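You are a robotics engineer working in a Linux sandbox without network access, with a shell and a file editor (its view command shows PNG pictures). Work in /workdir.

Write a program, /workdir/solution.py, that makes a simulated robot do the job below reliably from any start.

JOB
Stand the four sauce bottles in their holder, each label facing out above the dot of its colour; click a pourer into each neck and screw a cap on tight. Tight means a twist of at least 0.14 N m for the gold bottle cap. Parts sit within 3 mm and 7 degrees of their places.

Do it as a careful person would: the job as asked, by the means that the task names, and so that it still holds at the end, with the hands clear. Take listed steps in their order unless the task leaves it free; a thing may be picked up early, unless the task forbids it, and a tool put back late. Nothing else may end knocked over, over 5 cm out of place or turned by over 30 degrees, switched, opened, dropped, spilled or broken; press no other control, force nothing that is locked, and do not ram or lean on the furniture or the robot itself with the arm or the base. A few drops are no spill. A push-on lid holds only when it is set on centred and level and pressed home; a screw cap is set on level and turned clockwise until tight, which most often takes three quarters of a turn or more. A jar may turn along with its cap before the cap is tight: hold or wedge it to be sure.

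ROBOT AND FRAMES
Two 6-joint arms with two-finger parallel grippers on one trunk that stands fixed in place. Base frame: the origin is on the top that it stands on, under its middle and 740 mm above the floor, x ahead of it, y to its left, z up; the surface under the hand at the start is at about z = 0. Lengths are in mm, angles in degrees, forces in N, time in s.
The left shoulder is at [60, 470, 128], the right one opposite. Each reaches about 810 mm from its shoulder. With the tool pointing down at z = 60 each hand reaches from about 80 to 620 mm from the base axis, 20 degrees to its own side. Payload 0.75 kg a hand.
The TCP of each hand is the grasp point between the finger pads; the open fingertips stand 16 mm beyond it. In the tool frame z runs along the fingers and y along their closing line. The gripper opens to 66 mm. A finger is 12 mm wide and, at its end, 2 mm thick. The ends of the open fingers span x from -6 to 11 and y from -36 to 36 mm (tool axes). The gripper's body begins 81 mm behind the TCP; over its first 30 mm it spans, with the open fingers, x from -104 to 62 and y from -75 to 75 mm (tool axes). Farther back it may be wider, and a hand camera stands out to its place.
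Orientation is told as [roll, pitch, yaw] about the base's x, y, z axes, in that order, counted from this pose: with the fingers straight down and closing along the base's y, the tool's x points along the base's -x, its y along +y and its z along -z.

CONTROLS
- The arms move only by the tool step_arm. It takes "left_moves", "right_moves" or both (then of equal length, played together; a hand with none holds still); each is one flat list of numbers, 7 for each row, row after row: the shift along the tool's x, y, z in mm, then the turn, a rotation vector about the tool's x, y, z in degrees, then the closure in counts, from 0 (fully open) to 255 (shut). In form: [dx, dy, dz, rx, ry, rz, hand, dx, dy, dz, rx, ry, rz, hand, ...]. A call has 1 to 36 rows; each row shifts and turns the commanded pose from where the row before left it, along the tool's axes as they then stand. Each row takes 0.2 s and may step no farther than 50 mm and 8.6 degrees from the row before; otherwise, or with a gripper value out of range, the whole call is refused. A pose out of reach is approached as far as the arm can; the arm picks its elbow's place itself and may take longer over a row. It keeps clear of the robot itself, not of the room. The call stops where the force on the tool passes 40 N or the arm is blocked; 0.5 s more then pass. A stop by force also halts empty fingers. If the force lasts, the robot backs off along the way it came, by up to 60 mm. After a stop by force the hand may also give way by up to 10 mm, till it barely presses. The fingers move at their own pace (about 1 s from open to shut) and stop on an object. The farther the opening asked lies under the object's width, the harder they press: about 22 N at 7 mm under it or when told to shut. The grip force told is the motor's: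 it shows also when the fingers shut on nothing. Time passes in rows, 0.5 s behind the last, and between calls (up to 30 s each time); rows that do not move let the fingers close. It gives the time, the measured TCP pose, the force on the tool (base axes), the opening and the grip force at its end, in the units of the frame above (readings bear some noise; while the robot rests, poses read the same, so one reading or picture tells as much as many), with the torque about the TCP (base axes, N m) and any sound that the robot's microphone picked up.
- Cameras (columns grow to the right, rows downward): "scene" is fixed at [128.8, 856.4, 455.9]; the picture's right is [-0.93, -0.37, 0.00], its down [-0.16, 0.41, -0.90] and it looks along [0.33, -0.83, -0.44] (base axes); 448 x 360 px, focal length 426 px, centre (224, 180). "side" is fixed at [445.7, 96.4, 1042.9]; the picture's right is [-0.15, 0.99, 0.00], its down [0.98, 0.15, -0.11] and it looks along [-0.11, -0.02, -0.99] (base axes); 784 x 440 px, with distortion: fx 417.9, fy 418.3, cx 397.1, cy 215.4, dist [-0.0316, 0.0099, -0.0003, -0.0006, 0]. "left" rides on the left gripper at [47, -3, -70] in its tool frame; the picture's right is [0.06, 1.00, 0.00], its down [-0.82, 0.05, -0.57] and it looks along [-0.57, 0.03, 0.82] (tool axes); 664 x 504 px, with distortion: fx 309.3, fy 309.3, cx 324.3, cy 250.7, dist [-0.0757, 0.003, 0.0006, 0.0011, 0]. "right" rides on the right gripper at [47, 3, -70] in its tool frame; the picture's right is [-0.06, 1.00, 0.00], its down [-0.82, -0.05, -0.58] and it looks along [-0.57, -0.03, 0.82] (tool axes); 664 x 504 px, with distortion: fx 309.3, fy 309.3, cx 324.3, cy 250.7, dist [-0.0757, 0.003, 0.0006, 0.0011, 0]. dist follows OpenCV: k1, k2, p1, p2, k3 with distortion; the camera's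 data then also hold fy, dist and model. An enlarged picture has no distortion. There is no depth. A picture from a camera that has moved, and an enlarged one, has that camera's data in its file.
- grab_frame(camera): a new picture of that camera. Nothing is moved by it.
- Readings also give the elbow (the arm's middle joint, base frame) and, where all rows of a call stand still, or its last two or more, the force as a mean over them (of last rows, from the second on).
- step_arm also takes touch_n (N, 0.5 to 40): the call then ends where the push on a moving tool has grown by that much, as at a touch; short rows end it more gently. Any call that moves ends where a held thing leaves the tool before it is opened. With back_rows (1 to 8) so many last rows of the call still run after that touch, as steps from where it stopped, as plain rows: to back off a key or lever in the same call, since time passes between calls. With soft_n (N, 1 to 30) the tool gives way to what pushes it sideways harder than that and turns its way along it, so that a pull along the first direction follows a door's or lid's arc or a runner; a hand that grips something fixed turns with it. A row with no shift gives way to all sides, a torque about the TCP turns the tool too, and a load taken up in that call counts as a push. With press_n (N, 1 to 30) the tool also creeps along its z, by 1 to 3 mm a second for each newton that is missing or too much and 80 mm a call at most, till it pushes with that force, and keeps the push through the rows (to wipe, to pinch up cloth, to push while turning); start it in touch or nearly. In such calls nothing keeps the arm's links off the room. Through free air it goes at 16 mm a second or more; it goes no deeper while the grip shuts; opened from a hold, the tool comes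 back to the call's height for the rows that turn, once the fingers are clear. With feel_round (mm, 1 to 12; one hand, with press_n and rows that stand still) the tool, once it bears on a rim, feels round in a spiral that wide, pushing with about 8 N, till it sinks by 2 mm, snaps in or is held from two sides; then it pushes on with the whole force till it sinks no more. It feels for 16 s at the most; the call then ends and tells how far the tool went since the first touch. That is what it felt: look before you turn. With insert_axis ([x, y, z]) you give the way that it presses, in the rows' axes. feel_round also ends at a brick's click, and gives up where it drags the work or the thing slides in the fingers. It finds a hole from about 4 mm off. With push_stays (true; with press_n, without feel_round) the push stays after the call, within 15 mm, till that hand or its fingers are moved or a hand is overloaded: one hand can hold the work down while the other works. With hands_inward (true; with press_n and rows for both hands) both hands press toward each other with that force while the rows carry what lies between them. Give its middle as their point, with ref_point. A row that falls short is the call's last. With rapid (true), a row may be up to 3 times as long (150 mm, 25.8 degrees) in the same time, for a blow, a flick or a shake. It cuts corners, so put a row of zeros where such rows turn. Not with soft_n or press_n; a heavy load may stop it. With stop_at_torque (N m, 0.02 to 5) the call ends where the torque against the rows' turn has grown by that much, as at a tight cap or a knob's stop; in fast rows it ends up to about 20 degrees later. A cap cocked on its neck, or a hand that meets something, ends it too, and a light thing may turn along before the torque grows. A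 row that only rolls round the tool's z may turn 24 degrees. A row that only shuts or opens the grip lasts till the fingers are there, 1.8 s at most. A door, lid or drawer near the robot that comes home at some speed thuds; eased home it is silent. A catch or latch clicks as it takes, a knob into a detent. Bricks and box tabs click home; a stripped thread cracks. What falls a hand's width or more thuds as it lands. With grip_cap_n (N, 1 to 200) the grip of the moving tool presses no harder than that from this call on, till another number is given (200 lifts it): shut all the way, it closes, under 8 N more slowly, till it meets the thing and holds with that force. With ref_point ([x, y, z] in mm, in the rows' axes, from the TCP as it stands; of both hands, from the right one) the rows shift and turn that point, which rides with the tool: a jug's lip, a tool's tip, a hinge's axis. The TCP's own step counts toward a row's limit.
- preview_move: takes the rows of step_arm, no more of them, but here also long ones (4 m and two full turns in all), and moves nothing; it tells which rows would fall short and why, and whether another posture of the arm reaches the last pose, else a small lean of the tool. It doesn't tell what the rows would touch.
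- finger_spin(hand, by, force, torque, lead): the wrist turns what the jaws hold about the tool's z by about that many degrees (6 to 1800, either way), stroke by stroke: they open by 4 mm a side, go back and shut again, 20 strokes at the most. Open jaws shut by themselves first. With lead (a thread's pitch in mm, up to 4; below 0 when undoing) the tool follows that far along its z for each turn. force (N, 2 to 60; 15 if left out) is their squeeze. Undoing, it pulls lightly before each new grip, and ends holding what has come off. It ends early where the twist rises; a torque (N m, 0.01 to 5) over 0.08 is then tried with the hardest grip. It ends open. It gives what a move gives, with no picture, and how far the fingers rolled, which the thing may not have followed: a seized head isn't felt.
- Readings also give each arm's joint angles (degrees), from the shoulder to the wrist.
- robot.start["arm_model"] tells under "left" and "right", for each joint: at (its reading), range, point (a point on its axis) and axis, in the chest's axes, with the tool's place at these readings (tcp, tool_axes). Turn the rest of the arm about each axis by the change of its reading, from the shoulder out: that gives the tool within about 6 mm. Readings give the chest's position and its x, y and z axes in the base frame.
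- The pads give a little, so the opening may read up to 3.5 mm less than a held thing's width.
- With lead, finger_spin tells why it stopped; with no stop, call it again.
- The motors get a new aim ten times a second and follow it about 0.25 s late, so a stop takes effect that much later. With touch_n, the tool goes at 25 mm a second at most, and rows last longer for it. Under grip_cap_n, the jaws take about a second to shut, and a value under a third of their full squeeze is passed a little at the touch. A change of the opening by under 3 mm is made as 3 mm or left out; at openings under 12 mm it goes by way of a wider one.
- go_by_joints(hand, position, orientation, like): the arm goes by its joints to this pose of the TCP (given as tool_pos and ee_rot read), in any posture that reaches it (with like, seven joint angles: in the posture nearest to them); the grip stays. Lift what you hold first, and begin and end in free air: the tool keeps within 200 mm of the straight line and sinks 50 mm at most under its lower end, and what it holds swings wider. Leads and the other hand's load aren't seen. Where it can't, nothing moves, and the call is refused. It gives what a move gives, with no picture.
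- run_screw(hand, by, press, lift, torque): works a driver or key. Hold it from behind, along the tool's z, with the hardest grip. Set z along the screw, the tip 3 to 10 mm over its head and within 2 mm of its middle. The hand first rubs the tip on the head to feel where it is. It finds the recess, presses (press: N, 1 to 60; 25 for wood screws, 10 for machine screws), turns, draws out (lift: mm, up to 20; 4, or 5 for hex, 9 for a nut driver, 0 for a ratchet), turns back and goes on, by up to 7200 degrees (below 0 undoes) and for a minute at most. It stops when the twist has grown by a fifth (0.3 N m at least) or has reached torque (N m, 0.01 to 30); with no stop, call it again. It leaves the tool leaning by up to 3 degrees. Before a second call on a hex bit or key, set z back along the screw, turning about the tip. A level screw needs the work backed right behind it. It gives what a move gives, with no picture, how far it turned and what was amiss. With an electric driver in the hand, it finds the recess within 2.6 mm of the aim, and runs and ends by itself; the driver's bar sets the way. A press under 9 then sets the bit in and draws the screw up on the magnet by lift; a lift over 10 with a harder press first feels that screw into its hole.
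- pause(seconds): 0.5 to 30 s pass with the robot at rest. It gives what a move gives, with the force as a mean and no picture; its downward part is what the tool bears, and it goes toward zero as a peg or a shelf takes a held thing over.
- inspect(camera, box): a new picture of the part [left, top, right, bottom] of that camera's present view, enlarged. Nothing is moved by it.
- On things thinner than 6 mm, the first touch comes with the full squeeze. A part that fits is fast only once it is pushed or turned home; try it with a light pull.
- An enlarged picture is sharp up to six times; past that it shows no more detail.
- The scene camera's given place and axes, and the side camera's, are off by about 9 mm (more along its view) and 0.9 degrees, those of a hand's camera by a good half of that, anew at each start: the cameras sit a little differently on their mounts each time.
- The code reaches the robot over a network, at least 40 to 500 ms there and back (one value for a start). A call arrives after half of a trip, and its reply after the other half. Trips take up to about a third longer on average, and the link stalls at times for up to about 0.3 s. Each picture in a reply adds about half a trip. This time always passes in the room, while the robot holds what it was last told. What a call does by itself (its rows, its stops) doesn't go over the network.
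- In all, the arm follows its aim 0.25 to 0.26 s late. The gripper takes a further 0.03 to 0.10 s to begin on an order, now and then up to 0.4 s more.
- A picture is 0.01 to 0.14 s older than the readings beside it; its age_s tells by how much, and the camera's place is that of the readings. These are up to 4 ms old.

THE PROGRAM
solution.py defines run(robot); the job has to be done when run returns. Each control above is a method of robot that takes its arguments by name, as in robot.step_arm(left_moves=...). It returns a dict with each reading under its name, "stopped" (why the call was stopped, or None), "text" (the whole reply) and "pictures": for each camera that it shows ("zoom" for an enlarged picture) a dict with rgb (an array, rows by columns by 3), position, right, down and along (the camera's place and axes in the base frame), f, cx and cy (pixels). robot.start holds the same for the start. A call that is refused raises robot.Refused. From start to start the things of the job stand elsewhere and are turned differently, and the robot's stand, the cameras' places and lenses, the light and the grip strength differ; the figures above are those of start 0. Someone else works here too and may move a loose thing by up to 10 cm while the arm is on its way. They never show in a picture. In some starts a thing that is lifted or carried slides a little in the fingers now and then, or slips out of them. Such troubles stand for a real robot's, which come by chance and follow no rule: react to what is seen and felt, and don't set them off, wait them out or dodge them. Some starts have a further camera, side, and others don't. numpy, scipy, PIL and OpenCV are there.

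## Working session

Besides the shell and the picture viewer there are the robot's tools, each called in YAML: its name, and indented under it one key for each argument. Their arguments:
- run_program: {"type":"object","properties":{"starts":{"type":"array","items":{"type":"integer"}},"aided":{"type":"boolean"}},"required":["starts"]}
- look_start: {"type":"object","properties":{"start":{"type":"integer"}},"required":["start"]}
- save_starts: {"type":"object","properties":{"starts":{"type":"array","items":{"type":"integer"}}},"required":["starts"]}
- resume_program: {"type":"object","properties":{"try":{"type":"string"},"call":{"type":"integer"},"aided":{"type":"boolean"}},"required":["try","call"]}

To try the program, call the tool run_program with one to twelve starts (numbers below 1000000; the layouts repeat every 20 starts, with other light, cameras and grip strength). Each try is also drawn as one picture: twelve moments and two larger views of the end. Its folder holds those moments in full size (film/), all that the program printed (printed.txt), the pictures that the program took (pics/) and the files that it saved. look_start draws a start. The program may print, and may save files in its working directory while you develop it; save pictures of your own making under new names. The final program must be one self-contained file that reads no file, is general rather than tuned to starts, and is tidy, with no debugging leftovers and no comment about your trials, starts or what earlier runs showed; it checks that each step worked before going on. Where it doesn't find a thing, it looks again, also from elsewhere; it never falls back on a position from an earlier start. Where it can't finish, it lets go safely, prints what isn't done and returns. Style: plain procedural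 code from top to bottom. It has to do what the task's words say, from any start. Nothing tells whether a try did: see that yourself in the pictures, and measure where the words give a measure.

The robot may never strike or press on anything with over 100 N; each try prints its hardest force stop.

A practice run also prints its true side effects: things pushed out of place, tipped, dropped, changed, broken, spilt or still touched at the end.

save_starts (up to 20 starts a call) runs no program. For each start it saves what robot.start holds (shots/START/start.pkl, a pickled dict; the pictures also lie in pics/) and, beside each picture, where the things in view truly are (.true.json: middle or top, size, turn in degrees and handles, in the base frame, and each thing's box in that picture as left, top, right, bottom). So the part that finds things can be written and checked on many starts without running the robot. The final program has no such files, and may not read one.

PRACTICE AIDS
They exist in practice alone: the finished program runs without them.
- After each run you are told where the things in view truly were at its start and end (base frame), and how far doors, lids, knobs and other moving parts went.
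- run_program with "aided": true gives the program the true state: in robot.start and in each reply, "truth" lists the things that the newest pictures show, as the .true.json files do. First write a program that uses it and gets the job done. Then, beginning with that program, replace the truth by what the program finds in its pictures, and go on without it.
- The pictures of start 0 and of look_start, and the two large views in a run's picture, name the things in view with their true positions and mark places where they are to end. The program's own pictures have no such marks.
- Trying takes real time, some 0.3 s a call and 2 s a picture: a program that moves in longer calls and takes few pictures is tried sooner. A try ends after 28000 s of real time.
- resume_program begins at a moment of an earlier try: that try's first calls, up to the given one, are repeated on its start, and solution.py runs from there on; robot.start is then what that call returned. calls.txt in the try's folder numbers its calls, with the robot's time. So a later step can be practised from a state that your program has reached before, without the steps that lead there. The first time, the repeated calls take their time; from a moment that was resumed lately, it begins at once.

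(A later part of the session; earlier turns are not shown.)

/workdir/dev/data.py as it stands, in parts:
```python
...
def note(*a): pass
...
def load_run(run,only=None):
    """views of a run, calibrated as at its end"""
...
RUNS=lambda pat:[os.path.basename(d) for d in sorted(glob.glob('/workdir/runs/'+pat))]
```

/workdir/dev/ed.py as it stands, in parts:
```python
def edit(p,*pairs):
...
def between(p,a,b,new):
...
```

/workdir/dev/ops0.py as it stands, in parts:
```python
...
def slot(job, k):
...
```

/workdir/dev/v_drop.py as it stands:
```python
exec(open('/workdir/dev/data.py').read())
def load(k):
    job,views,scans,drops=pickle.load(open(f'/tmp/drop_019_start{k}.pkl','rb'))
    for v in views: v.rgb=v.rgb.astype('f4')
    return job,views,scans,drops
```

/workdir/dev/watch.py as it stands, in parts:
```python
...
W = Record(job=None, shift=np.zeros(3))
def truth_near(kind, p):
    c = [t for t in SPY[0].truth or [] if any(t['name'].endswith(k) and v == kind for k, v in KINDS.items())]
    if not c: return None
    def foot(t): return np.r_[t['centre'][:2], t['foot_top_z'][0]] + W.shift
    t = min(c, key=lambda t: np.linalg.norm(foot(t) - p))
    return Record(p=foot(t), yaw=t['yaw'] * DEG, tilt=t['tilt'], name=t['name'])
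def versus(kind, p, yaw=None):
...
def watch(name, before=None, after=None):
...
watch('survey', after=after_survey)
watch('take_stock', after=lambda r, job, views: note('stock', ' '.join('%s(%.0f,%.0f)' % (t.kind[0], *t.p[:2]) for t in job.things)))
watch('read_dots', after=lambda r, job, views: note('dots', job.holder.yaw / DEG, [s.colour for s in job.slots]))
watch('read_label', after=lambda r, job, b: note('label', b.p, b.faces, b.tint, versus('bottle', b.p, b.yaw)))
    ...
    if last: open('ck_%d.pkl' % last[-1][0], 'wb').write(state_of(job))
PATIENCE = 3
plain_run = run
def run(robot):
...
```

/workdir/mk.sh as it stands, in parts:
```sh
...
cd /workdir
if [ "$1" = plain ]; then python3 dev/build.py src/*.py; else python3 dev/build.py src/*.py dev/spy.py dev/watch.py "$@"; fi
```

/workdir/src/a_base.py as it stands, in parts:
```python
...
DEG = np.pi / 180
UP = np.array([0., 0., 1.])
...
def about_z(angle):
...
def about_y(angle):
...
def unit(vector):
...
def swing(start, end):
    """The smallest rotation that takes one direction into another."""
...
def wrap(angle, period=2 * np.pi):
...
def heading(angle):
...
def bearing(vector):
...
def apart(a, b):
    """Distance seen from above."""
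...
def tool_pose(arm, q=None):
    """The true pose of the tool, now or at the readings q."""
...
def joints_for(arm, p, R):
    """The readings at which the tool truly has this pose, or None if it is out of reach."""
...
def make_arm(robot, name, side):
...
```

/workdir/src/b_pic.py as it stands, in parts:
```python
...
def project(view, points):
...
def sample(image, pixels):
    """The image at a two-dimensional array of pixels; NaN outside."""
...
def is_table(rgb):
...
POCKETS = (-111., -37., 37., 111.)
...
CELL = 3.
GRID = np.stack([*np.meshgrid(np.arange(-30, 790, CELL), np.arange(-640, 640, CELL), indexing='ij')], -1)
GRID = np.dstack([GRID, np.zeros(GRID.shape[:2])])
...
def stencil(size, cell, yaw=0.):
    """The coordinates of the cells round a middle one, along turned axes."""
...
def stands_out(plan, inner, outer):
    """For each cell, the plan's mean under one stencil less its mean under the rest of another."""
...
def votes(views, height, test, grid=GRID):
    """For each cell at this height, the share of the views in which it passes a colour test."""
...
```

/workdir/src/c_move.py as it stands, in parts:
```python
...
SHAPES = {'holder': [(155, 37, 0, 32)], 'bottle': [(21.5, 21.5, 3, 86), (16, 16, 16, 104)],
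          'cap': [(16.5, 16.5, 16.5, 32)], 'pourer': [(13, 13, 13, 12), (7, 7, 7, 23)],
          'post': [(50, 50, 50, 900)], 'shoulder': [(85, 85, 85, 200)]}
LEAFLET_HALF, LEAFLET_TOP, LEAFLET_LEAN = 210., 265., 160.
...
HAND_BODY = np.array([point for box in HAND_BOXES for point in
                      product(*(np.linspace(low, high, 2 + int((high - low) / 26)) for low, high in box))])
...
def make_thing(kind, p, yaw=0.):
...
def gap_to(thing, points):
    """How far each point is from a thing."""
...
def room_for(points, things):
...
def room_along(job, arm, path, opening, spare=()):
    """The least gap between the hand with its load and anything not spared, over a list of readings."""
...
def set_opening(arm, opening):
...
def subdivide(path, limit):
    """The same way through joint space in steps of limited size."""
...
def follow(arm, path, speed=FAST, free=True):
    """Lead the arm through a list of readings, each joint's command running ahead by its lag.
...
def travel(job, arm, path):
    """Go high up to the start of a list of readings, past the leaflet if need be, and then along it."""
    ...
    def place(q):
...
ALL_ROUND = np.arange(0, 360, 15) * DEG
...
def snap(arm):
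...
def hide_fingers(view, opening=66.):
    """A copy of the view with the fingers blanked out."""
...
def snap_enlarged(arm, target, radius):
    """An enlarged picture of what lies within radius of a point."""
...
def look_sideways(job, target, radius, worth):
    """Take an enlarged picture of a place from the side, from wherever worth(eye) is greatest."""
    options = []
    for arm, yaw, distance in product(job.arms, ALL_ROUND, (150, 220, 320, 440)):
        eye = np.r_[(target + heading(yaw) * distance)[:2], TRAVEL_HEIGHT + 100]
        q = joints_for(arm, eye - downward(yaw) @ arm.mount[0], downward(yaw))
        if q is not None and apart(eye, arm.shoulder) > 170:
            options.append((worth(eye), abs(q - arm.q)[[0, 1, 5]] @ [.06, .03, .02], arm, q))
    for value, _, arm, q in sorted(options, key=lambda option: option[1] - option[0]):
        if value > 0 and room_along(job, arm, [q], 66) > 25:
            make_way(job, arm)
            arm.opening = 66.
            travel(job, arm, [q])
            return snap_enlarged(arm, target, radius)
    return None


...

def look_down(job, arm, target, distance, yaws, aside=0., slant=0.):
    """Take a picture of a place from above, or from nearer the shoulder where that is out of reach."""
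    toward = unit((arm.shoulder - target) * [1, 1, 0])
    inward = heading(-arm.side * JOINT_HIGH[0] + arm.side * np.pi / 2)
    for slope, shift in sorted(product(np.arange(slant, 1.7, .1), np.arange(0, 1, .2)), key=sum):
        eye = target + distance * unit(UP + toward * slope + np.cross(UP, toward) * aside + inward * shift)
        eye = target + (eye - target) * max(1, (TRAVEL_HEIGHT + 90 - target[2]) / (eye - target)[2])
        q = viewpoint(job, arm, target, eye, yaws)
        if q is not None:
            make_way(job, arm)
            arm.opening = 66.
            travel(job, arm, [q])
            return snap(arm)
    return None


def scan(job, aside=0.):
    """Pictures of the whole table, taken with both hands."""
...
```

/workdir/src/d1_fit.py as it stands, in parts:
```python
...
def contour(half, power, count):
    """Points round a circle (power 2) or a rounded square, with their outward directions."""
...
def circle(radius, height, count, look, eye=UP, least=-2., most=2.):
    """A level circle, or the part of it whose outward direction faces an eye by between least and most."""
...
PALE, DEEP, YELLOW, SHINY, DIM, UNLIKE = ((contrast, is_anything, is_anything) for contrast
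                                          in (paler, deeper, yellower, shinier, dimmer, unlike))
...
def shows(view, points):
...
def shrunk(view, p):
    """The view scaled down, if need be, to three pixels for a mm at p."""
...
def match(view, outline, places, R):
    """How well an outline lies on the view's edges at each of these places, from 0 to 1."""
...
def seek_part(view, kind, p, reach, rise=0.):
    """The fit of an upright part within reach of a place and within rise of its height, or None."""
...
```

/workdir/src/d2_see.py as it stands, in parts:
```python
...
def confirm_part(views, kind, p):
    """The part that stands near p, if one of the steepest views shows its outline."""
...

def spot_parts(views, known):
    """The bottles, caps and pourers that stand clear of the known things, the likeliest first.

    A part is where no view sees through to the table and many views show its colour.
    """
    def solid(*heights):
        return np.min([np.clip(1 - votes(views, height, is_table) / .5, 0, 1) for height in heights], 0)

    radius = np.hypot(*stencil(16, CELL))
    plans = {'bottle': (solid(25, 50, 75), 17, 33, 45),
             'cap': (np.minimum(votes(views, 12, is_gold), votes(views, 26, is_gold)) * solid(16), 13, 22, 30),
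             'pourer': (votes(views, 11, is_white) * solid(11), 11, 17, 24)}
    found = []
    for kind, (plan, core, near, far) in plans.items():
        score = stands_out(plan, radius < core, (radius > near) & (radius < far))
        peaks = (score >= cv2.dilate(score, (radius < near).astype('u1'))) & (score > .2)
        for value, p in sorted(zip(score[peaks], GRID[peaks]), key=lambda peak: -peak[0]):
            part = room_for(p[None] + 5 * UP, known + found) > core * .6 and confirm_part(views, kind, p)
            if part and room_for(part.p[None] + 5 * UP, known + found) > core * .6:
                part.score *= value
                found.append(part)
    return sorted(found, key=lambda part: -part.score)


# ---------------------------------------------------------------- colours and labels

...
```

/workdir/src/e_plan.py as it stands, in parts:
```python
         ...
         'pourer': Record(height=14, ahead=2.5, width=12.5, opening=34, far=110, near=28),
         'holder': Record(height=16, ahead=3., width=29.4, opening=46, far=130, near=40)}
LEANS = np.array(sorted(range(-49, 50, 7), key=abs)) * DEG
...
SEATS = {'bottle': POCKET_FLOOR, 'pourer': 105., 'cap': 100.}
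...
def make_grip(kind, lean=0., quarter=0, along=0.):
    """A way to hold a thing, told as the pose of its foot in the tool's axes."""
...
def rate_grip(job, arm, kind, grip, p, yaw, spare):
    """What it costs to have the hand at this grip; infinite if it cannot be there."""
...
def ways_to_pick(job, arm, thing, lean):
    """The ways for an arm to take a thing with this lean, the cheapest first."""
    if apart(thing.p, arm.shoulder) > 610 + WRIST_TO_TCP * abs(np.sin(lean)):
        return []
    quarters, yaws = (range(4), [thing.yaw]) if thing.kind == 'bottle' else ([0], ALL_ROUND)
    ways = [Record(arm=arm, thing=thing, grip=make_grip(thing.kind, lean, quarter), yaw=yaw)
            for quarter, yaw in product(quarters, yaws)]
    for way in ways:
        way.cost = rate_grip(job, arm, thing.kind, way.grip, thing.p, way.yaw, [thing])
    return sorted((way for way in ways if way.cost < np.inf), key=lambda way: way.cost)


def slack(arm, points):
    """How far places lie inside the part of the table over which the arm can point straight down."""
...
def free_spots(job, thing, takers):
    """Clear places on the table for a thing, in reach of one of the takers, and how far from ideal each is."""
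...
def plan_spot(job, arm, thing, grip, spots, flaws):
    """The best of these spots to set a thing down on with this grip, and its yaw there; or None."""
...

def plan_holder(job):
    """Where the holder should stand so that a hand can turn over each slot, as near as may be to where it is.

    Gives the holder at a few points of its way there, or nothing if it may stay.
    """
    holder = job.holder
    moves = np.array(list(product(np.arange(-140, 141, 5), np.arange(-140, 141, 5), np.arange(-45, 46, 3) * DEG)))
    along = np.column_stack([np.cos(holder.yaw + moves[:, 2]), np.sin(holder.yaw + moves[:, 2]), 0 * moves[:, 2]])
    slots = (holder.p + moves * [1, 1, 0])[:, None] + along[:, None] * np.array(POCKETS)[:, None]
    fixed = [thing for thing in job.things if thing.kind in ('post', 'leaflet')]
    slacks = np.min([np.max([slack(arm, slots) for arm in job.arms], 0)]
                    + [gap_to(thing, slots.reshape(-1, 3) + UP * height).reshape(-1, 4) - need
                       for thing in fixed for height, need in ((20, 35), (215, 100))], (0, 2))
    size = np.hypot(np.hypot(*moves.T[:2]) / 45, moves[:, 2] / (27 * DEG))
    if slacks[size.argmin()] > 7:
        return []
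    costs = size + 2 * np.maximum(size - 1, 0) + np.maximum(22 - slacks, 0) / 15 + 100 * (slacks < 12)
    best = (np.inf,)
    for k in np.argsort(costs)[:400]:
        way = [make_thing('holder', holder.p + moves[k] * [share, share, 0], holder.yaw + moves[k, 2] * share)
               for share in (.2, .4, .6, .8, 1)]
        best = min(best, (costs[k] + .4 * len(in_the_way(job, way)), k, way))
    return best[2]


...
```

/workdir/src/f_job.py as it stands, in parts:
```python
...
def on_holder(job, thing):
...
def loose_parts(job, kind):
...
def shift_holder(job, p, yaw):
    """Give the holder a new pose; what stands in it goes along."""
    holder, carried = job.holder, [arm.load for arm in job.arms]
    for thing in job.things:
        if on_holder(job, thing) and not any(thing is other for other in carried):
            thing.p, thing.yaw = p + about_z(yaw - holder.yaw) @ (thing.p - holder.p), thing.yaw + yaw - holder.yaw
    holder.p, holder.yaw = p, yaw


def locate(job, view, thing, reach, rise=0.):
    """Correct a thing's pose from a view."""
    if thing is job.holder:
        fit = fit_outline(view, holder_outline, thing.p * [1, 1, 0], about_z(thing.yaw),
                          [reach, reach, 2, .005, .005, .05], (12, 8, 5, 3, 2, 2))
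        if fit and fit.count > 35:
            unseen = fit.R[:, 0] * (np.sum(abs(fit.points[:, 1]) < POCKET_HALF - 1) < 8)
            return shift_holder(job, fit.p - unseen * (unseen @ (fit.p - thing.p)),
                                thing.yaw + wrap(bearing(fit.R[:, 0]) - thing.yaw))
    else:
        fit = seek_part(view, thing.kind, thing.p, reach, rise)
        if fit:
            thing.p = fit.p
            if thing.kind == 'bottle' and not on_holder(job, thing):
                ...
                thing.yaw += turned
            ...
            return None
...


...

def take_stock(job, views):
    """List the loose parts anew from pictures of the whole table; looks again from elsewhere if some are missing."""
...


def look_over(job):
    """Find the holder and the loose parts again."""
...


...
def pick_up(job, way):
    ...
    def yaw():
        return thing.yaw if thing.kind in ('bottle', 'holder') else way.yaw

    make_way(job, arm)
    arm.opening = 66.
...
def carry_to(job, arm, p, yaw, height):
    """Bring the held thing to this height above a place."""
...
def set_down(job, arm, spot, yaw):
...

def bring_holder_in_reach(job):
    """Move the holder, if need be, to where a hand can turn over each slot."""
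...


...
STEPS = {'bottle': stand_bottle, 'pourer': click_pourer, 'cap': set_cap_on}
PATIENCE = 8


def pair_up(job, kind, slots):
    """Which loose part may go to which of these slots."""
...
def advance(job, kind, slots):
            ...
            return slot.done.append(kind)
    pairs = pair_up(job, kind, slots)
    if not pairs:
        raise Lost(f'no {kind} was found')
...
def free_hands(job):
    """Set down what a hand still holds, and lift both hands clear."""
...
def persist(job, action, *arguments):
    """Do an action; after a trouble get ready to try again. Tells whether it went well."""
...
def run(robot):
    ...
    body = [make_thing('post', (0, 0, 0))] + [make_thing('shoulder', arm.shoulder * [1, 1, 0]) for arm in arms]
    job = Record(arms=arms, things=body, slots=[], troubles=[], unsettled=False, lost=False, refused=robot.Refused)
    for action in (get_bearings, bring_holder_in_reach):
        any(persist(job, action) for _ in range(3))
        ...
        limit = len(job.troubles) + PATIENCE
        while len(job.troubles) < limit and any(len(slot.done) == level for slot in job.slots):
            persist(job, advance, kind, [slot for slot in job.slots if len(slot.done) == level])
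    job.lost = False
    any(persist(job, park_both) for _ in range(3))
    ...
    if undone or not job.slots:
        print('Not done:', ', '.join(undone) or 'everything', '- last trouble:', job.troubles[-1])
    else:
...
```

```bash
cd /workdir && cat > /tmp/c.py <<'EOF'
exec(open('/workdir/dev/data.py').read())
real=[];fake=[]
for run in RUNS('016_*')+RUNS('018_*'):
    d=f'/workdir/runs/{run}/'
    C=pickle.load(open(d+'calls.pkl','rb'))
    ns=[c[0] for c in C if c[1]=='grab_frame'][:12]
    job,views=load_run(run,only=ns)
    first=sorted(glob.glob(d+'ck_[0-9]*.pkl'),key=lambda f:int(f.split('_')[-1][:-4]))[0]
    j0=pickle.load(open(first,'rb'))
    S=[hide_fingers(v) for v in views]
    known=[t for t in j0.things if t.kind not in SEATS]
    tr=[t for v in S for t in v.truth if t.kind in SEATS]
    f=spot_parts(S,known)
    R=[(round(float(p.score),2),p.kind[0]) for p in f if any(t.kind==p.kind and apart(t.p,p.p)<12 for t in tr)]
    F=[(round(float(p.score),2),p.kind[0]) for p in f if not any(t.kind==p.kind and apart(t.p,p.p)<12 for t in tr)]
    print(run,len(R),R[-3:],F)
EOF
python3 /tmp/c.py
```

```text
016_start0 12 [(0.71, 'c'), (0.67, 'c'), (0.67, 'c')] []
016_start1 12 [(0.55, 'c'), (0.52, 'c'), (0.47, 'c')] []
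016_start13 12 [(0.54, 'c'), (0.42, 'c'), (0.26, 'c')] []
016_start16 12 [(0.58, 'c'), (0.57, 'c'), (0.5, 'c')] []
016_start17 12 [(0.66, 'c'), (0.63, 'c'), (0.41, 'c')] []
016_start2 12 [(0.52, 'c'), (0.51, 'c'), (0.46, 'c')] []
016_start3 12 [(0.39, 'c'), (0.39, 'c'), (0.32, 'c')] []
016_start4 12 [(0.56, 'c'), (0.52, 'c'), (0.45, 'c')] []
016_start5 12 [(0.52, 'c'), (0.48, 'c'), (0.47, 'c')] []
016_start6 12 [(0.61, 'c'), (0.55, 'c'), (0.51, 'c')] []
016_start7 12 [(0.45, 'c'), (0.43, 'c'), (0.37, 'c')] []
016_start8 12 [(0.5, 'c'), (0.44, 'c'), (0.36, 'c')] []
018_start10 12 [(0.59, 'c'), (0.51, 'c'), (0.49, 'c')] []
018_start11 12 [(0.58, 'c'), (0.51, 'c'), (0.5, 'c')] []
018_start12 12 [(0.54, 'c'), (0.44, 'b'), (0.41, 'c')] []
018_start14 12 [(0.73, 'c'), (0.71, 'p'), (0.63, 'c')] []
018_start15 12 [(0.63, 'c'), (0.52, 'c'), (0.44, 'b')] []
018_start18 12 [(0.75, 'c'), (0.73, 'c'), (0.55, 'c')] []
018_start19 12 [(0.6, 'b'), (0.55, 'c'), (0.54, 'c')] []
018_start24 11 [(0.71, 'c'), (0.62, 'c'), (0.58, 'c')] [(0.09, 'b')]
018_start26 12 [(0.85, 'c'), (0.84, 'c'), (0.84, 'b')] []
018_start36 12 [(0.68, 'c'), (0.59, 'c'), (0.56, 'c')] []
018_start37 12 [(0.72, 'c'), (0.71, 'c'), (0.53, 'c')] []
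018_start9 12 [(0.62, 'c'), (0.59, 'c'), (0.54, 'c')] [(0.2, 'p')]
```

```bash
cd /workdir && cp -r src dev/src_019 && cat > /tmp/e.py <<'EOF'
exec(open('/workdir/dev/ed.py').read())
edit('src/c_move.py',
("""          'post': [(50, 50, 50, 900)], 'shoulder': [(85, 85, 85, 200)]}""",
"""          'fallen bottle': [(52, 21.5, 3, 43)], 'fallen cap': [(16.5, 16.5, 3, 33)], 'fallen pourer': [(13, 13, 8, 26)],
          'post': [(50, 50, 50, 900)], 'shoulder': [(85, 85, 85, 200)]}"""),
('''def look_down(job, arm, target, distance, yaws, aside=0., slant=0.):
    """Take a picture of a place from above, or from nearer the shoulder where that is out of reach."""''',
'''def look_down(job, arm, target, distance, yaws, aside=0., slant=0., radius=None):
    """Take a picture of a place from above, or from nearer the shoulder where that is out of reach.

    With a radius, the picture is enlarged.
    """'''),
("""            travel(job, arm, [q])
            return snap(arm)
""","""            travel(job, arm, [q])
            return snap_enlarged(arm, target, radius) if radius else snap(arm)
"""))
between('src/d2_see.py','def spot_parts(views, known):','# ---------------------------------------------------------------- colours and labels','''def likely_places(views):
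    """The score, kind and place of whatever may be a part, the likeliest first.

    A part is where no view sees through to the table and many views show its colour.
    """
    def solid(*heights):
        return np.min([np.clip(1 - votes(views, height, is_table) / .5, 0, 1) for height in heights], 0)

    radius = np.hypot(*stencil(22, CELL))
    plans = [('bottle', solid(25, 50, 75), 17, 33, 45), ('bottle', solid(12, 32) * .6, 17, 54, 66),
             ('cap', np.minimum(votes(views, 12, is_gold), votes(views, 26, is_gold)) * solid(16), 13, 22, 30),
             ('pourer', votes(views, 11, is_white) * solid(11), 11, 17, 24)]
    places = []
    for kind, plan, core, near, far in plans:
        score = stands_out(plan, radius < core, (radius > near) & (radius < far))
        peaks = (score >= cv2.dilate(score, (radius < near).astype('u1'))) & (score > .2)
        places += [(value, kind, p) for value, p in zip(score[peaks], GRID[peaks])]
    return sorted(places, key=lambda place: -place[0])


# ---------------------------------------------------------------- fallen parts

# What shows of each part, as round or square sections about its middle: half width, power, bottom, top.
BODIES = {'bottle': [(19, 6, -47, 24), (13, 2, 37, 52)], 'cap': [(16.3, 2, -16, 16)],
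          'pourer': [(9.2, 2, -11.5, -2.5), (13, 2, -2.5, -.5), (5.9, 2, -.5, 11.5)]}
# The tilts in degrees at which each part can rest, with the height of its middle.
RESTS = {'bottle': {0: 52., 90: 21.5}, 'cap': {0: 16., 90: 16.3}, 'pourer': {0: 11.5, 63: 12.5, 117: 11., 180: 11.5}}


def silhouette(kind, R, distance, cell):
    """The cells that a part covers, seen from this far along z."""
    mask = np.zeros((91, 91), 'u1')
    for half, power, low, high in BODIES[kind]:
        points = np.vstack([contour(half, power, 24)[0] + UP * height for height in (low, high)]) @ R.T
        flat = points[:, 1::-1] * distance / (distance - points[:, 2:]) / cell + 45
        cv2.fillConvexPoly(mask, cv2.convexHull((16 * flat).astype('i4')), 1, shift=4)
    return mask


def fit_silhouettes(view, kind, middle, reach, poses):
    """For each yaw and tilt, how well a part's silhouette stands out from the table, and where on the line of sight."""
    cell, axes = SHAPES[kind][-1][3] / 50, swing(UP, unit(view.p - middle))
    x, y = stencil(45 + int(reach / cell), cell)
    grid = middle + np.dstack([x, y, 0 * x]) @ axes.T
    rgb = sample(view.rgb, project(view, grid))
    plan, scores, places = np.where(np.isfinite(rgb[..., 1]), ~is_table(rgb), .5), [], []
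    for yaw, tilt in poses:
        inner = silhouette(kind, axes.T @ about_z(yaw) @ about_y(tilt * DEG), np.linalg.norm(view.p - middle), cell)
        score = stands_out(plan, inner > 0, cv2.dilate(inner, np.ones((11, 11), 'u1')) > 0)[45:-45, 45:-45]
        scores.append(score.max())
        places.append(grid[45:-45, 45:-45].reshape(-1, 3)[score.argmax()])
    return np.array(scores), np.array(places)


def hollowness(view, p):
    """How clearly a view shows the inner edge of a standing cap's rim."""
    fit = seek_part(view, 'cap', p, 8)
    return match(shrunk(view, p), lambda eye: [circle(13.6, 32, 40, DIM)], fit.p[None], fit.R)[0] if fit else 0.


def ribbing(view, middle, yaw):
    """How ribbed the half of a lying cap is that points toward yaw."""
    angles = np.linspace(-.9, .9, 70)[:, None, None]
    strip = 16.3 * (np.cos(angles) * UP + np.sin(angles) * heading(yaw + np.pi / 2)) + np.outer(range(6, 12), heading(yaw))
    shade = np.log(sample(view.rgb, project(view, middle + strip))[..., 1])
    return np.nan_to_num(abs(np.diff(shade.mean(1), 2)).mean())


def examine(job, kind, p):
    """Look closely at a place from three sides; gives the part that stands or lies there, or None."""
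    arm, size = min(job.arms, key=lambda arm: apart(arm.shoulder, p)), SHAPES[kind][-1][3]
    middle, yaws = p + UP * min(RESTS[kind].values()), ALL_ROUND[np.argsort(abs(ALL_ROUND - np.pi))]
    views = [look_down(job, arm, middle, 290, yaws, aside, slant, 1.3 * size) for aside, slant in ((-.7, 0), (0, .7), (.7, 0))]
    views = [view for view in views if view]
    if not views:
        return None
    poses = [(yaw, tilt) for tilt in RESTS[kind] for yaw in np.arange(0, 360 if tilt % 180 else 90, 6) * DEG]
    fits = [fit_silhouettes(view, kind, middle, 10 + size / 4, poses) for view in views]
    scores = np.mean([fit[0] for fit in fits], 0)
    yaw, tilt = poses[scores.argmax()]
    rays = [fit[1][scores.argmax()] - view.p for fit, view in zip(fits, views)]
    middles = [view.p + ray * (RESTS[kind][tilt] - view.p[2]) / ray[2] for ray, view in zip(rays, views)]
    p = np.mean(middles, 0) * [1, 1, 0]
    if scores.max() < .45:
        return None
    if tilt == 0 and (kind != 'cap' or np.mean([hollowness(view, p) for view in views]) < .1):
        return confirm_part(views, kind, p)
    if kind == 'cap':
        yaw = max(yaw, yaw + np.pi, key=lambda yaw: sum(ribbing(*seen, yaw) for seen in zip(views, middles)))
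    part = make_thing('fallen ' + kind, p, yaw if tilt % 180 else bearing(arm.shoulder - p))
    part.upright, part.tilt, part.height = kind, tilt or 180, RESTS[kind][tilt]
    return part


''')
edit('src/e_plan.py',
("""         'holder': Record(height=16,""",
"""         'fallen bottle': Record(height=15, ahead=3., width=43, opening=62, far=110, near=45),
         'fallen cap': Record(height=10.5, ahead=3., width=32, opening=54, far=110, near=35),
         'fallen pourer': Record(height=6.5, ahead=3., width=25, opening=44, far=110, near=30),
         'holder': Record(height=16,"""),
("""    quarters, yaws = (range(4), [thing.yaw]) if thing.kind == 'bottle' else ([0], ALL_ROUND)
""","""    quarters = {'bottle': range(4), 'cap': [0], 'pourer': [0]}.get(thing.kind, (0, 2))
    yaws = ALL_ROUND if thing.kind in ('cap', 'pourer') else [thing.yaw]
"""),
('''def plan_holder(job):''','''def swung(grip, thing):
    """The grip on a fallen part, told for when it is swung so far toward upright that it settles nearer to it."""
    angle = min(thing.tilt, 90 if thing.upright == 'bottle' else 70) * DEG
    shape, rest = SHAPES[thing.upright], thing.tilt * DEG - angle
    R, height = grip.R @ about_y(angle), shape[-1][3] / 2 * abs(np.cos(rest)) + shape[0][0] * np.sin(rest)
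    return Record(p=grip.p + grip.R[:, 2] * thing.height - R[:, 2] * height, R=R)


def plan_raising(job, thing):
    """A way to take a fallen part, and the grip, spot and yaw to put it down with; or None.

    Where no hand can swing it up as it lies, it is laid with its top toward a shoulder.
    """
    spots, flaws = free_spots(job, thing, job.arms)
    ways = sorted((way for lean, arm in product(LEANS, job.arms) for way in ways_to_pick(job, arm, thing, lean)),
                  key=lambda way: way.cost)
    for way in ways:
        grip = swung(way.grip, thing)
        found = grip.R[2, 2] < -.64 and plan_spot(job, way.arm, thing, grip, spots, flaws)
        if found:
            return way, grip, *found
    leaning = make_grip(thing.kind, 42 * DEG)
    for k, way, taker in product(np.argsort(flaws + np.linalg.norm(spots - thing.p, axis=1) / 10)[:200:4], ways[:4], job.arms):
        yaw = bearing(taker.shoulder - spots[k])
        if all(rate_grip(job, arm, thing.kind, grip, spots[k], yaw, [thing]) < 14
               for arm, grip in ((taker, leaning), (way.arm, way.grip))):
            return way, way.grip, spots[k], yaw
    return None


def plan_holder(job):'''))
edit('src/f_job.py',
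("""    else:
        fit = seek_part(view, thing.kind, thing.p, reach, rise)
""","""    elif thing.kind not in SEATS:
        scores, places = fit_silhouettes(view, thing.upright, thing.p + UP * thing.height, reach, [(thing.yaw, thing.tilt)])
        if scores[0] > .3:
            thing.p = places[0] - UP * thing.height
            return None
    else:
        fit = seek_part(view, thing.kind, thing.p, reach, rise)
"""),
("""        return thing.yaw if thing.kind in ('bottle', 'holder') else way.yaw

""","""        return way.yaw if thing.kind in ('cap', 'pourer') else thing.yaw

    job.handled = thing
"""),
('''def bring_holder_in_reach(job):''','''def raise_part(job, way, grip, spot, yaw):
    """Put a fallen part down anew; how it then rests has to be seen."""
    job.lost = True
    pick_up(job, way)
    arm = way.arm
    change = arm.grip.R @ way.grip.R.T
    arm.grip = Record(p=arm.grip.p + change @ (grip.p - way.grip.p), R=change @ grip.R)
    set_down(job, arm, spot, yaw)


def bring_holder_in_reach(job):'''),
("""    pairs = pair_up(job, kind, slots)
    if not pairs:""","""    for thing in job.things:
        plan = thing.kind.startswith('fallen') and plan_raising(job, thing)
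        if plan:
            return raise_part(job, *plan)
    pairs = pair_up(job, kind, slots)
    if not pairs:"""),
("""    job = Record(arms=arms, things=body, slots=[], troubles=[], unsettled=False, lost=False, refused=robot.Refused)
""","""    job = Record(arms=arms, things=body, slots=[], troubles=[], handled=None, unsettled=False, lost=False,
                 refused=robot.Refused)
"""),
("""        while len(job.troubles) < limit and any(len(slot.done) == level for slot in job.slots):
            persist(job, advance, kind, [slot for slot in job.slots if len(slot.done) == level])
""","""        for _ in range(MOST_ROUNDS):
            slots = [slot for slot in job.slots if len(slot.done) == level]
            if slots and len(job.troubles) < limit:
                persist(job, advance, kind, slots)
"""),
("PATIENCE = 8\n","# How many troubles are borne, and how many things are moved at most, for each kind of part.\nPATIENCE, MOST_ROUNDS = 8, 36\n"),
("""'- last trouble:', job.troubles[-1])""","""'- troubles:', '; '.join(job.troubles) or 'none')"""))
between('src/f_job.py','def take_stock(job, views):','def look_over(job):','''def lacks(job, kind):
    return sum(thing.kind in (kind, 'fallen ' + kind) for thing in job.things) < len(POCKETS)


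def add_parts(job, views, known):
    """List the parts that these views show; whatever is not plainly one of the known ones is examined closely."""
    def wanted(kind, p):
        return lacks(job, kind) and room_for(p[None] + 5 * UP, job.things) > SHAPES[kind][0][0] / 2

    places = likely_places(views)
    for value, kind, p in places:
        part = wanted(kind, p) and confirm_part(views, kind, p)
        if part and part.score * value > .3 and wanted(kind, part.p):
            twins = [old for old in known if old.kind == kind and apart(old.p, part.p) < 8]
            if twins and kind == 'bottle' and abs(wrap(part.yaw - twins[0].yaw, np.pi / 2)) < 8 * DEG:
                part.yaw, part.faces, part.tint = twins[0].yaw, twins[0].faces, twins[0].tint
            if twins or not job.slots:
                job.things.append(part)
    looks = 0
    for _, kind, p in places:
        if wanted(kind, p) and looks < 8:
            part, looks = examine(job, kind, p), looks + 1
            if part and wanted(kind, part.p):
                job.things.append(part)


def take_stock(job, views):
    """List the loose parts anew from pictures of the whole table; looks again from elsewhere if some are missing."""
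    loose = [thing for kind in SEATS for thing in loose_parts(job, kind) + loose_parts(job, 'fallen ' + kind)
             if not (on_holder(job, thing) and confirm_part(views, kind, thing.p))]
    job.things = [thing for thing in job.things if not any(thing is other for other in loose)]
    known = [thing for thing in loose if thing is not job.handled]
    add_parts(job, views, known)
    if any(lacks(job, kind) for kind in SEATS):
        add_parts(job, [hide_fingers(view) for view in scan(job, .4)], known)


''')
EOF
python3 /tmp/e.py && cat dev/ed.py && sed -n '/^def confirm_part/,/^def likely/p' src/d2_see.py
```

```text
def edit(p,*pairs):
    p='/workdir/'+p; s=open(p).read()
    for a,b in pairs:
        assert s.count(a)==1,(p,a,s.count(a))
        s=s.replace(a,b)
    open(p,'w').write(s)
def between(p,a,b,new):
    p='/workdir/'+p; s=open(p).read(); i=s.index(a); j=s.index(b,i+1) if b else len(s)
    open(p,'w').write(s[:i]+new+s[j:])
def confirm_part(views, kind, p):
    """The part that stands near p, if one of the steepest views shows its outline."""
    top = p + UP * SHAPES[kind][-1][3]
    views = sorted((view for view in views if shows(view, top)), key=lambda view: apart(view.p, p))[:3]
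    fits = [fit for fit in (seek_part(view, kind, p, 15) for view in views) if fit and fit.score > CLEAR_MATCH[kind]]
    if not fits:
        return None
    fit = max(fits, key=lambda fit: fit.score - apart(fit.view.p, p) / 1000)
    part = make_thing(kind, fit.p, bottle_yaw(views, fit.p) if kind == 'bottle' else 0.)
    part.score = fit.score
    return part


def likely_places(views):
```

```bash
cd /workdir && cat > dev/t_drop.py <<'EOF'

# ---- practice only: drop parts and stand them up again
def drop_things(job, counts):
    rng = np.random.default_rng(int(abs(job.holder.p[0]) * 100))
    for kind, count in counts:
        for thing in [t for t in job.things if t.kind == kind][::-1]:
            if count == 0: break
            ways = [w for arm in job.arms for w in ways_to_pick(job, arm, thing, 0.)[:1]]
            if not ways: continue
            way = min(ways, key=lambda w: w.cost); arm = way.arm
            try:
                pick_up(job, way)
                spots, flaws = free_spots(job, thing, [arm])
                gaps = np.min([gap_to(o, spots + UP * 10) for o in job.things if o is not thing], 0)
                spot = spots[np.argmax(np.minimum(gaps, 90) + np.minimum(slack(arm, spots), 60) + rng.random(len(spots)) * 45)]
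                yaws = [y for y in rng.permutation(ALL_ROUND) if rate_grip(job, arm, kind, arm.grip, spot, y, [thing]) < 9]
                yaw, height = yaws[0], rng.uniform(40, 70)
                carry_to(job, arm, spot, yaw, height)
                p, R = tool_pose(arm); tilt = 55 * DEG
                for sign in (1, -1):
                    q = joints_for(arm, p, R @ about_y(sign * tilt))
                    if q is not None and (p + HAND_BODY @ (R @ about_y(sign * tilt)).T)[:, 2].min() > 10 and room_along(job, arm, [q], 66) > 5:
                        follow(arm, list(subdivide([arm.q, q], 5 * DEG)[1:])); break
                arm.load = None; set_opening(arm, 66); arm.robot.pause(seconds=2); arm.command = None
                view = look_down(job, arm, spot, 300, ALL_ROUND[np.argsort(abs(ALL_ROUND - np.pi))])
                t = truth_near(kind, spot); thing.p = t.p * [1, 1, 0]; count -= 1
                note('DROPPED', kind, 'from', height, spot, '->', t.p, 'tilt', t.tilt, 'yaw', t.yaw / DEG)
                thing.dropped = True
            except Trouble as e:
                note('trouble', e); free_hands(job); look_over(job)
    job.things = [t for t in job.things if not hasattr(t, 'dropped')]
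    job.lost = True
def raise_one(job):
    job.more = False
    for thing in job.things:
        if thing.kind.startswith('fallen'):
            t0 = time.process_time(); plan = plan_raising(job, thing); note('plan', thing.kind, thing.p, plan is not None, 'cpu', time.process_time() - t0)
            if plan:
                job.more = True
                return raise_part(job, *plan)
def plain_run(robot):
    arms = [make_arm(robot, 'left', 1), make_arm(robot, 'right', -1)]
    body = [make_thing('post', (0, 0, 0))] + [make_thing('shoulder', arm.shoulder * [1, 1, 0]) for arm in arms]
    job = Record(arms=arms, things=body, slots=[], troubles=[], handled=None, unsettled=False, lost=False, refused=robot.Refused)
    persist(job, get_bearings)
    persist(job, drop_things, (('pourer', 2), ('cap', 2), ('bottle', 2)))
    for _ in range(14):
        job.more = True
        persist(job, raise_one)
        if not job.more: break
    persist(job, park_both)
EOF
python3 - <<'EOF'
exec(open('/workdir/dev/ed.py').read())
edit('dev/watch.py',
("def truth_near(kind, p):\n","def truth_near(kind, p):\n    kind = kind.replace('fallen ', '')\n"),
("' '.join('%s(%.0f,%.0f)' % (t.kind[0], *t.p[:2]) for t in job.things)","' '.join('%s(%.0f,%.0f)' % (t.kind[0] if t.kind[0] != 'f' else 'F' + t.kind[7], *t.p[:2]) for t in job.things if t.kind not in ('post', 'shoulder'))"),
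("watch('read_dots'","""watch('fit_silhouettes', after=lambda r, *a: setattr(W, 'score', round(float(r[0].max()), 2)))
watch('examine', after=lambda r, job, kind, p: note('EXAMINE', kind, p, '->', r and (r.kind, r.p, getattr(r, 'tilt', 0), 'yaw %.0f' % (r.yaw / DEG)), W.score, versus(kind, (r.p if r else p), 0)))
watch('raise_part', before=lambda job, way, grip, spot, yaw: note('RAISE', way.thing.kind, way.thing.tilt, 'swing' if grip is not way.grip else 'relay', 'lean after %.0f' % (np.arccos(-grip.R[2, 2]) / DEG), spot, yaw / DEG))
watch('read_dots'"""),
("PATIENCE = 3\n","PATIENCE = 4\n"))
EOF
cat > /tmp/d.py <<'EOF'
exec(open('/workdir/dev/v_drop.py').read())
import time
# offline: examine with the stored (not enlarged) views, and plan
for k in (0,3,9,14,18,36):
    job,views,scans,drops=load(k)
    job.handled=None
    S=[hide_fingers(v) for v in views if scans[0]<=v.n<scans[1]]
    allv=[hide_fingers(v) for v in views if scans[0]<=v.n]
    tr={}
    for v in allv:
        for t in v.truth: tr[(t.kind,tuple(t.raw['centre']))]=t
    def look_down(job,arm,target,distance,yaws,aside=0,slant=0,radius=None):
        vs=sorted([v for v in allv if shows(v,target+np.array([[30,30,0],[-30,30,0],[30,-30,0],[-30,-30,0],[0,0,60]]))],key=lambda v:apart(v.p,target))
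        i=int(round(aside/.7))+1
        return vs[i] if i<len(vs) else None
    job.things=[t for t in job.things if t.kind not in SEATS]
    n=[0]; ex=examine
    t0=time.time(); add_parts(job,S,[]); add_parts(job,S,[]); print(k,'time',time.time()-t0)
    for th in job.things:
        if th.kind in ('post','shoulder','leaflet','holder'): continue
        t=min((t for t in tr.values() if t.kind in SEATS),key=lambda t:apart(t.p,th.p))
        s='%s %s tilt %s | true %s %s d %.0f'%(th.kind,th.p[:2].round(),getattr(th,'tilt',0),t.kind,t.tilt,apart(t.p,th.p))
        if th.kind.startswith('fallen'):
            t0=time.time(); plan=plan_raising(job,th)
            s+=' yaw %.0f plan %s %.1fs'%(th.yaw/DEG,plan and (plan[0].arm.name,round(np.arccos(-plan[0].grip.R[2,2])/DEG),round(np.arccos(-plan[1].R[2,2])/DEG),'relay' if plan[1] is plan[0].grip else 'swing',round(plan[0].cost,1)),time.time()-t0)
        if th.kind.startswith('fallen') or t.tilt: print('  ',s)
    print('   missing',[k for k in SEATS if lacks(job,k)])
EOF
python3 /tmp/d.py
```

```text
Still running in the background as job /tmp/bash_jobs.1000/b6a310e08ebc (pid 6419).
```

```bash
cat /tmp/bash_jobs.1000/b6a310e08ebc/stdout /tmp/bash_jobs.1000/b6a310e08ebc/stderr; top -bn1 | head -12
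```

```text
0 time 72.28181910514832
   fallen pourer [443. 591.] tilt 117 | true pourer 117 d 4 yaw 78 plan ('left', 28, 42, 'swing', np.float64(2.5)) 0.7s
   fallen pourer [198. 404.] tilt 180 | true pourer 0 d 2 yaw 154 plan None 0.2s
   fallen cap [311. 300.] tilt 180 | true cap 180 d 1 yaw 146 plan None 0.6s
   fallen cap [377. -51.] tilt 180 | true cap 180 d 1 yaw -127 plan ('right', 0, 0, 'relay', np.float64(2.3)) 9.4s
   fallen cap [426. -11.] tilt 90 | true cap 90 d 1 yaw 222 plan ('right', 35, 35, 'swing', np.float64(4.9)) 6.9s
   fallen pourer [543. 433.] tilt 180 | true pourer 180 d 1 yaw 176 plan None 9.6s
   fallen pourer [203. 280.] tilt 117 | true pourer 117 d 2 yaw 240 plan ('left', 21, 49, 'swing', np.float64(3.1)) 0.5s
   missing ['bottle', 'cap']
3 time 73.77093482017517
   fallen cap [ 415. -148.] tilt 180 | true cap 180 d 2 yaw -138 plan ('right', 7, 7, 'relay', np.float64(2.2)) 9.8s
   fallen pourer [246. 358.] tilt 180 | true pourer 0 d 1 yaw 149 plan ('left', 28, 28, 'relay', np.float64(2.2)) 0.2s
   fallen pourer [164.  82.] tilt 180 | true pourer 0 d 2 yaw 105 plan None 0.5s
   fallen pourer [335. 223.] tilt 180 | true pourer 0 d 2 yaw 138 plan ('left', 14, 14, 'relay', np.float64(2.4)) 6.7s
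   fallen pourer [298. 430.] tilt 63 | true pourer 63 d 2 yaw 162 plan ('left', 28, 28, 'relay', np.float64(2.2)) 12.2s
   fallen cap [ 252. -419.] tilt 90 | true cap 90 d 2 yaw 180 plan None 0.2s
   missing ['bottle', 'cap']
9 time 51.5685338973999
   fallen cap [ 375. -316.] tilt 180 | true cap 180 d 4 yaw -154 plan None 6.4s
   fallen pourer [387. 543.] tilt 180 | true pourer 0 d 4 yaw -167 plan None 5.6s
   fallen pourer [535. 551.] tilt 180 | true pourer 0 d 4 yaw -170 plan None 10.7s
   fallen pourer [361. 438.] tilt 117 | true pourer 117 d 2 yaw 96 plan ('left', 28, 42, 'swing', np.float64(2.6)) 0.6s
   fallen cap [ 289. -202.] tilt 180 | true cap 180 d 3 yaw -131 plan ('right', 0, 0, 'relay', np.float64(2.2)) 6.1s
   fallen pourer [395. 241.] tilt 63 | true pourer 63 d 0 yaw 354 plan ('left', 21, 42, 'swing', np.float64(2.3)) 0.7s
   missing ['bottle', 'cap']
14 time 81.53511166572571
   fallen cap [ 308. -191.] tilt 180 | true cap 180 d 2 yaw -132 plan ('right', 14, 14, 'relay', np.float64(5.1)) 7.3s
   fallen cap [ 552. -344.] tilt 90 | true cap 180 d 2 yaw 132 plan ('right', 28, 42, 'swing', np.float64(2.9)) 7.2s
   fallen pourer [299. 270.] tilt 180 | true pourer 0 d 1 yaw 140 plan None 5.2s
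   fallen pourer [172. 518.] tilt 63 | true pourer 71 d 3 yaw 18 plan ('left', 28, 35, 'swing', np.float64(3.6)) 0.4s
   fallen pourer [466. 304.] tilt 63 | true pourer 63 d 2 yaw 270 plan None 0.5s
   fallen pourer [383. 383.] tilt 180 | true pourer 117 d 2 yaw 165 plan None 6.2s
   fallen cap [ 281. -132.] tilt 90 | true cap 90 d 3 yaw 102 plan None 7.7s
   fallen cap [ 437. -337.] tilt 90 | true cap 90 d 2 yaw 132 plan ('right', 21, 49, 'swing', np.float64(2.9)) 0.8s
   missing ['bottle']
18 time 55.65101408958435
   fallen cap [203. 205.] tilt 180 | true cap 180 d 1 yaw 118 plan ('left', 28, 28, 'relay', np.float64(2.5)) 4.1s
   fallen cap [ 332. -421.] tilt 180 | true cap 180 d 11 yaw -170 plan None 6.5s
   fallen pourer [ 87. 180.] tilt 180 | true pourer 0 d 6 yaw 95 plan None 0.0s
   fallen pourer [261. 359.] tilt 117 | true pourer 117 d 4 yaw 204 plan ('left', 21, 49, 'swing', np.float64(3.2)) 0.6s
   fallen pourer [185. 290.] tilt 117 | true pourer 117 d 4 yaw 144 plan None 0.3s
   missing ['bottle', 'pourer', 'cap']
36 time 70.89625120162964
   fallen cap [ 387. -272.] tilt 180 | true cap 180 d 2 yaw -149 plan ('right', 14, 14, 'relay', np.float64(2.3)) 7.5s
   fallen pourer [477. 308.] tilt 180 | true pourer 0 d 1 yaw 159 plan ('left', 7, 7, 'relay', np.float64(2.2)) 12.8s
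   fallen pourer [138. 123.] tilt 180 | true pourer 0 d 1 yaw 103 plan None 0.0s
   fallen pourer [342. 259.] tilt 117 | true pourer 117 d 2 yaw 42 plan ('left', 28, 42, 'swing', np.float64(2.5)) 1.1s
   fallen pourer [390. 384.] tilt 117 | true pourer 117 d 2 yaw 342 plan ('left', 21, 49, 'swing', np.float64(2.2)) 0.8s
   fallen cap [ 271. -177.] tilt 90 | true cap 90 d 2 yaw 240 plan ('right', 14, 14, 'relay', np.float64(2.3)) 7.3s
   missing ['bottle', 'cap']
top - 12:08:27 up  5:42,  0 users,  load average: 1.05, 1.00, 0.84
Tasks: 72 total, 1 running, 71 sleep, 0 d-sleep, 0 stopped, 0 zombie
%Cpu(s):  2.3 us,  0.0 sy,  0.0 ni, 95.5 id,  2.3 wa,  0.0 hi,  0.0 si,  0.0 st 
MiB Mem :   3987.2 total,   3437.6 free,    347.1 used,    436.9 buff/cache     
MiB Swap:      0.0 total,      0.0 free,      0.0 used.   3640.1 avail Mem 

  PID USER      PR  NI    VIRT    RES    SHR S  %CPU  %MEM     TIME+ COMMAND
    1 root      10 -10   63864  12456   9284 S   0.0   0.3   1:33.72 process_a+
    2 root      20   0       0      0      0 S   0.0   0.0   0:00.01 kthreadd
    3 root      20   0       0      0      0 S   0.0   0.0   0:00.00 pool_work+
    4 root       0 -20       0      0      0 I   0.0   0.0   0:00.00 kworker/R+
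    5 root       0 -20       0      0      0 I   0.0   0.0   0:00.00 kworker/R+
```

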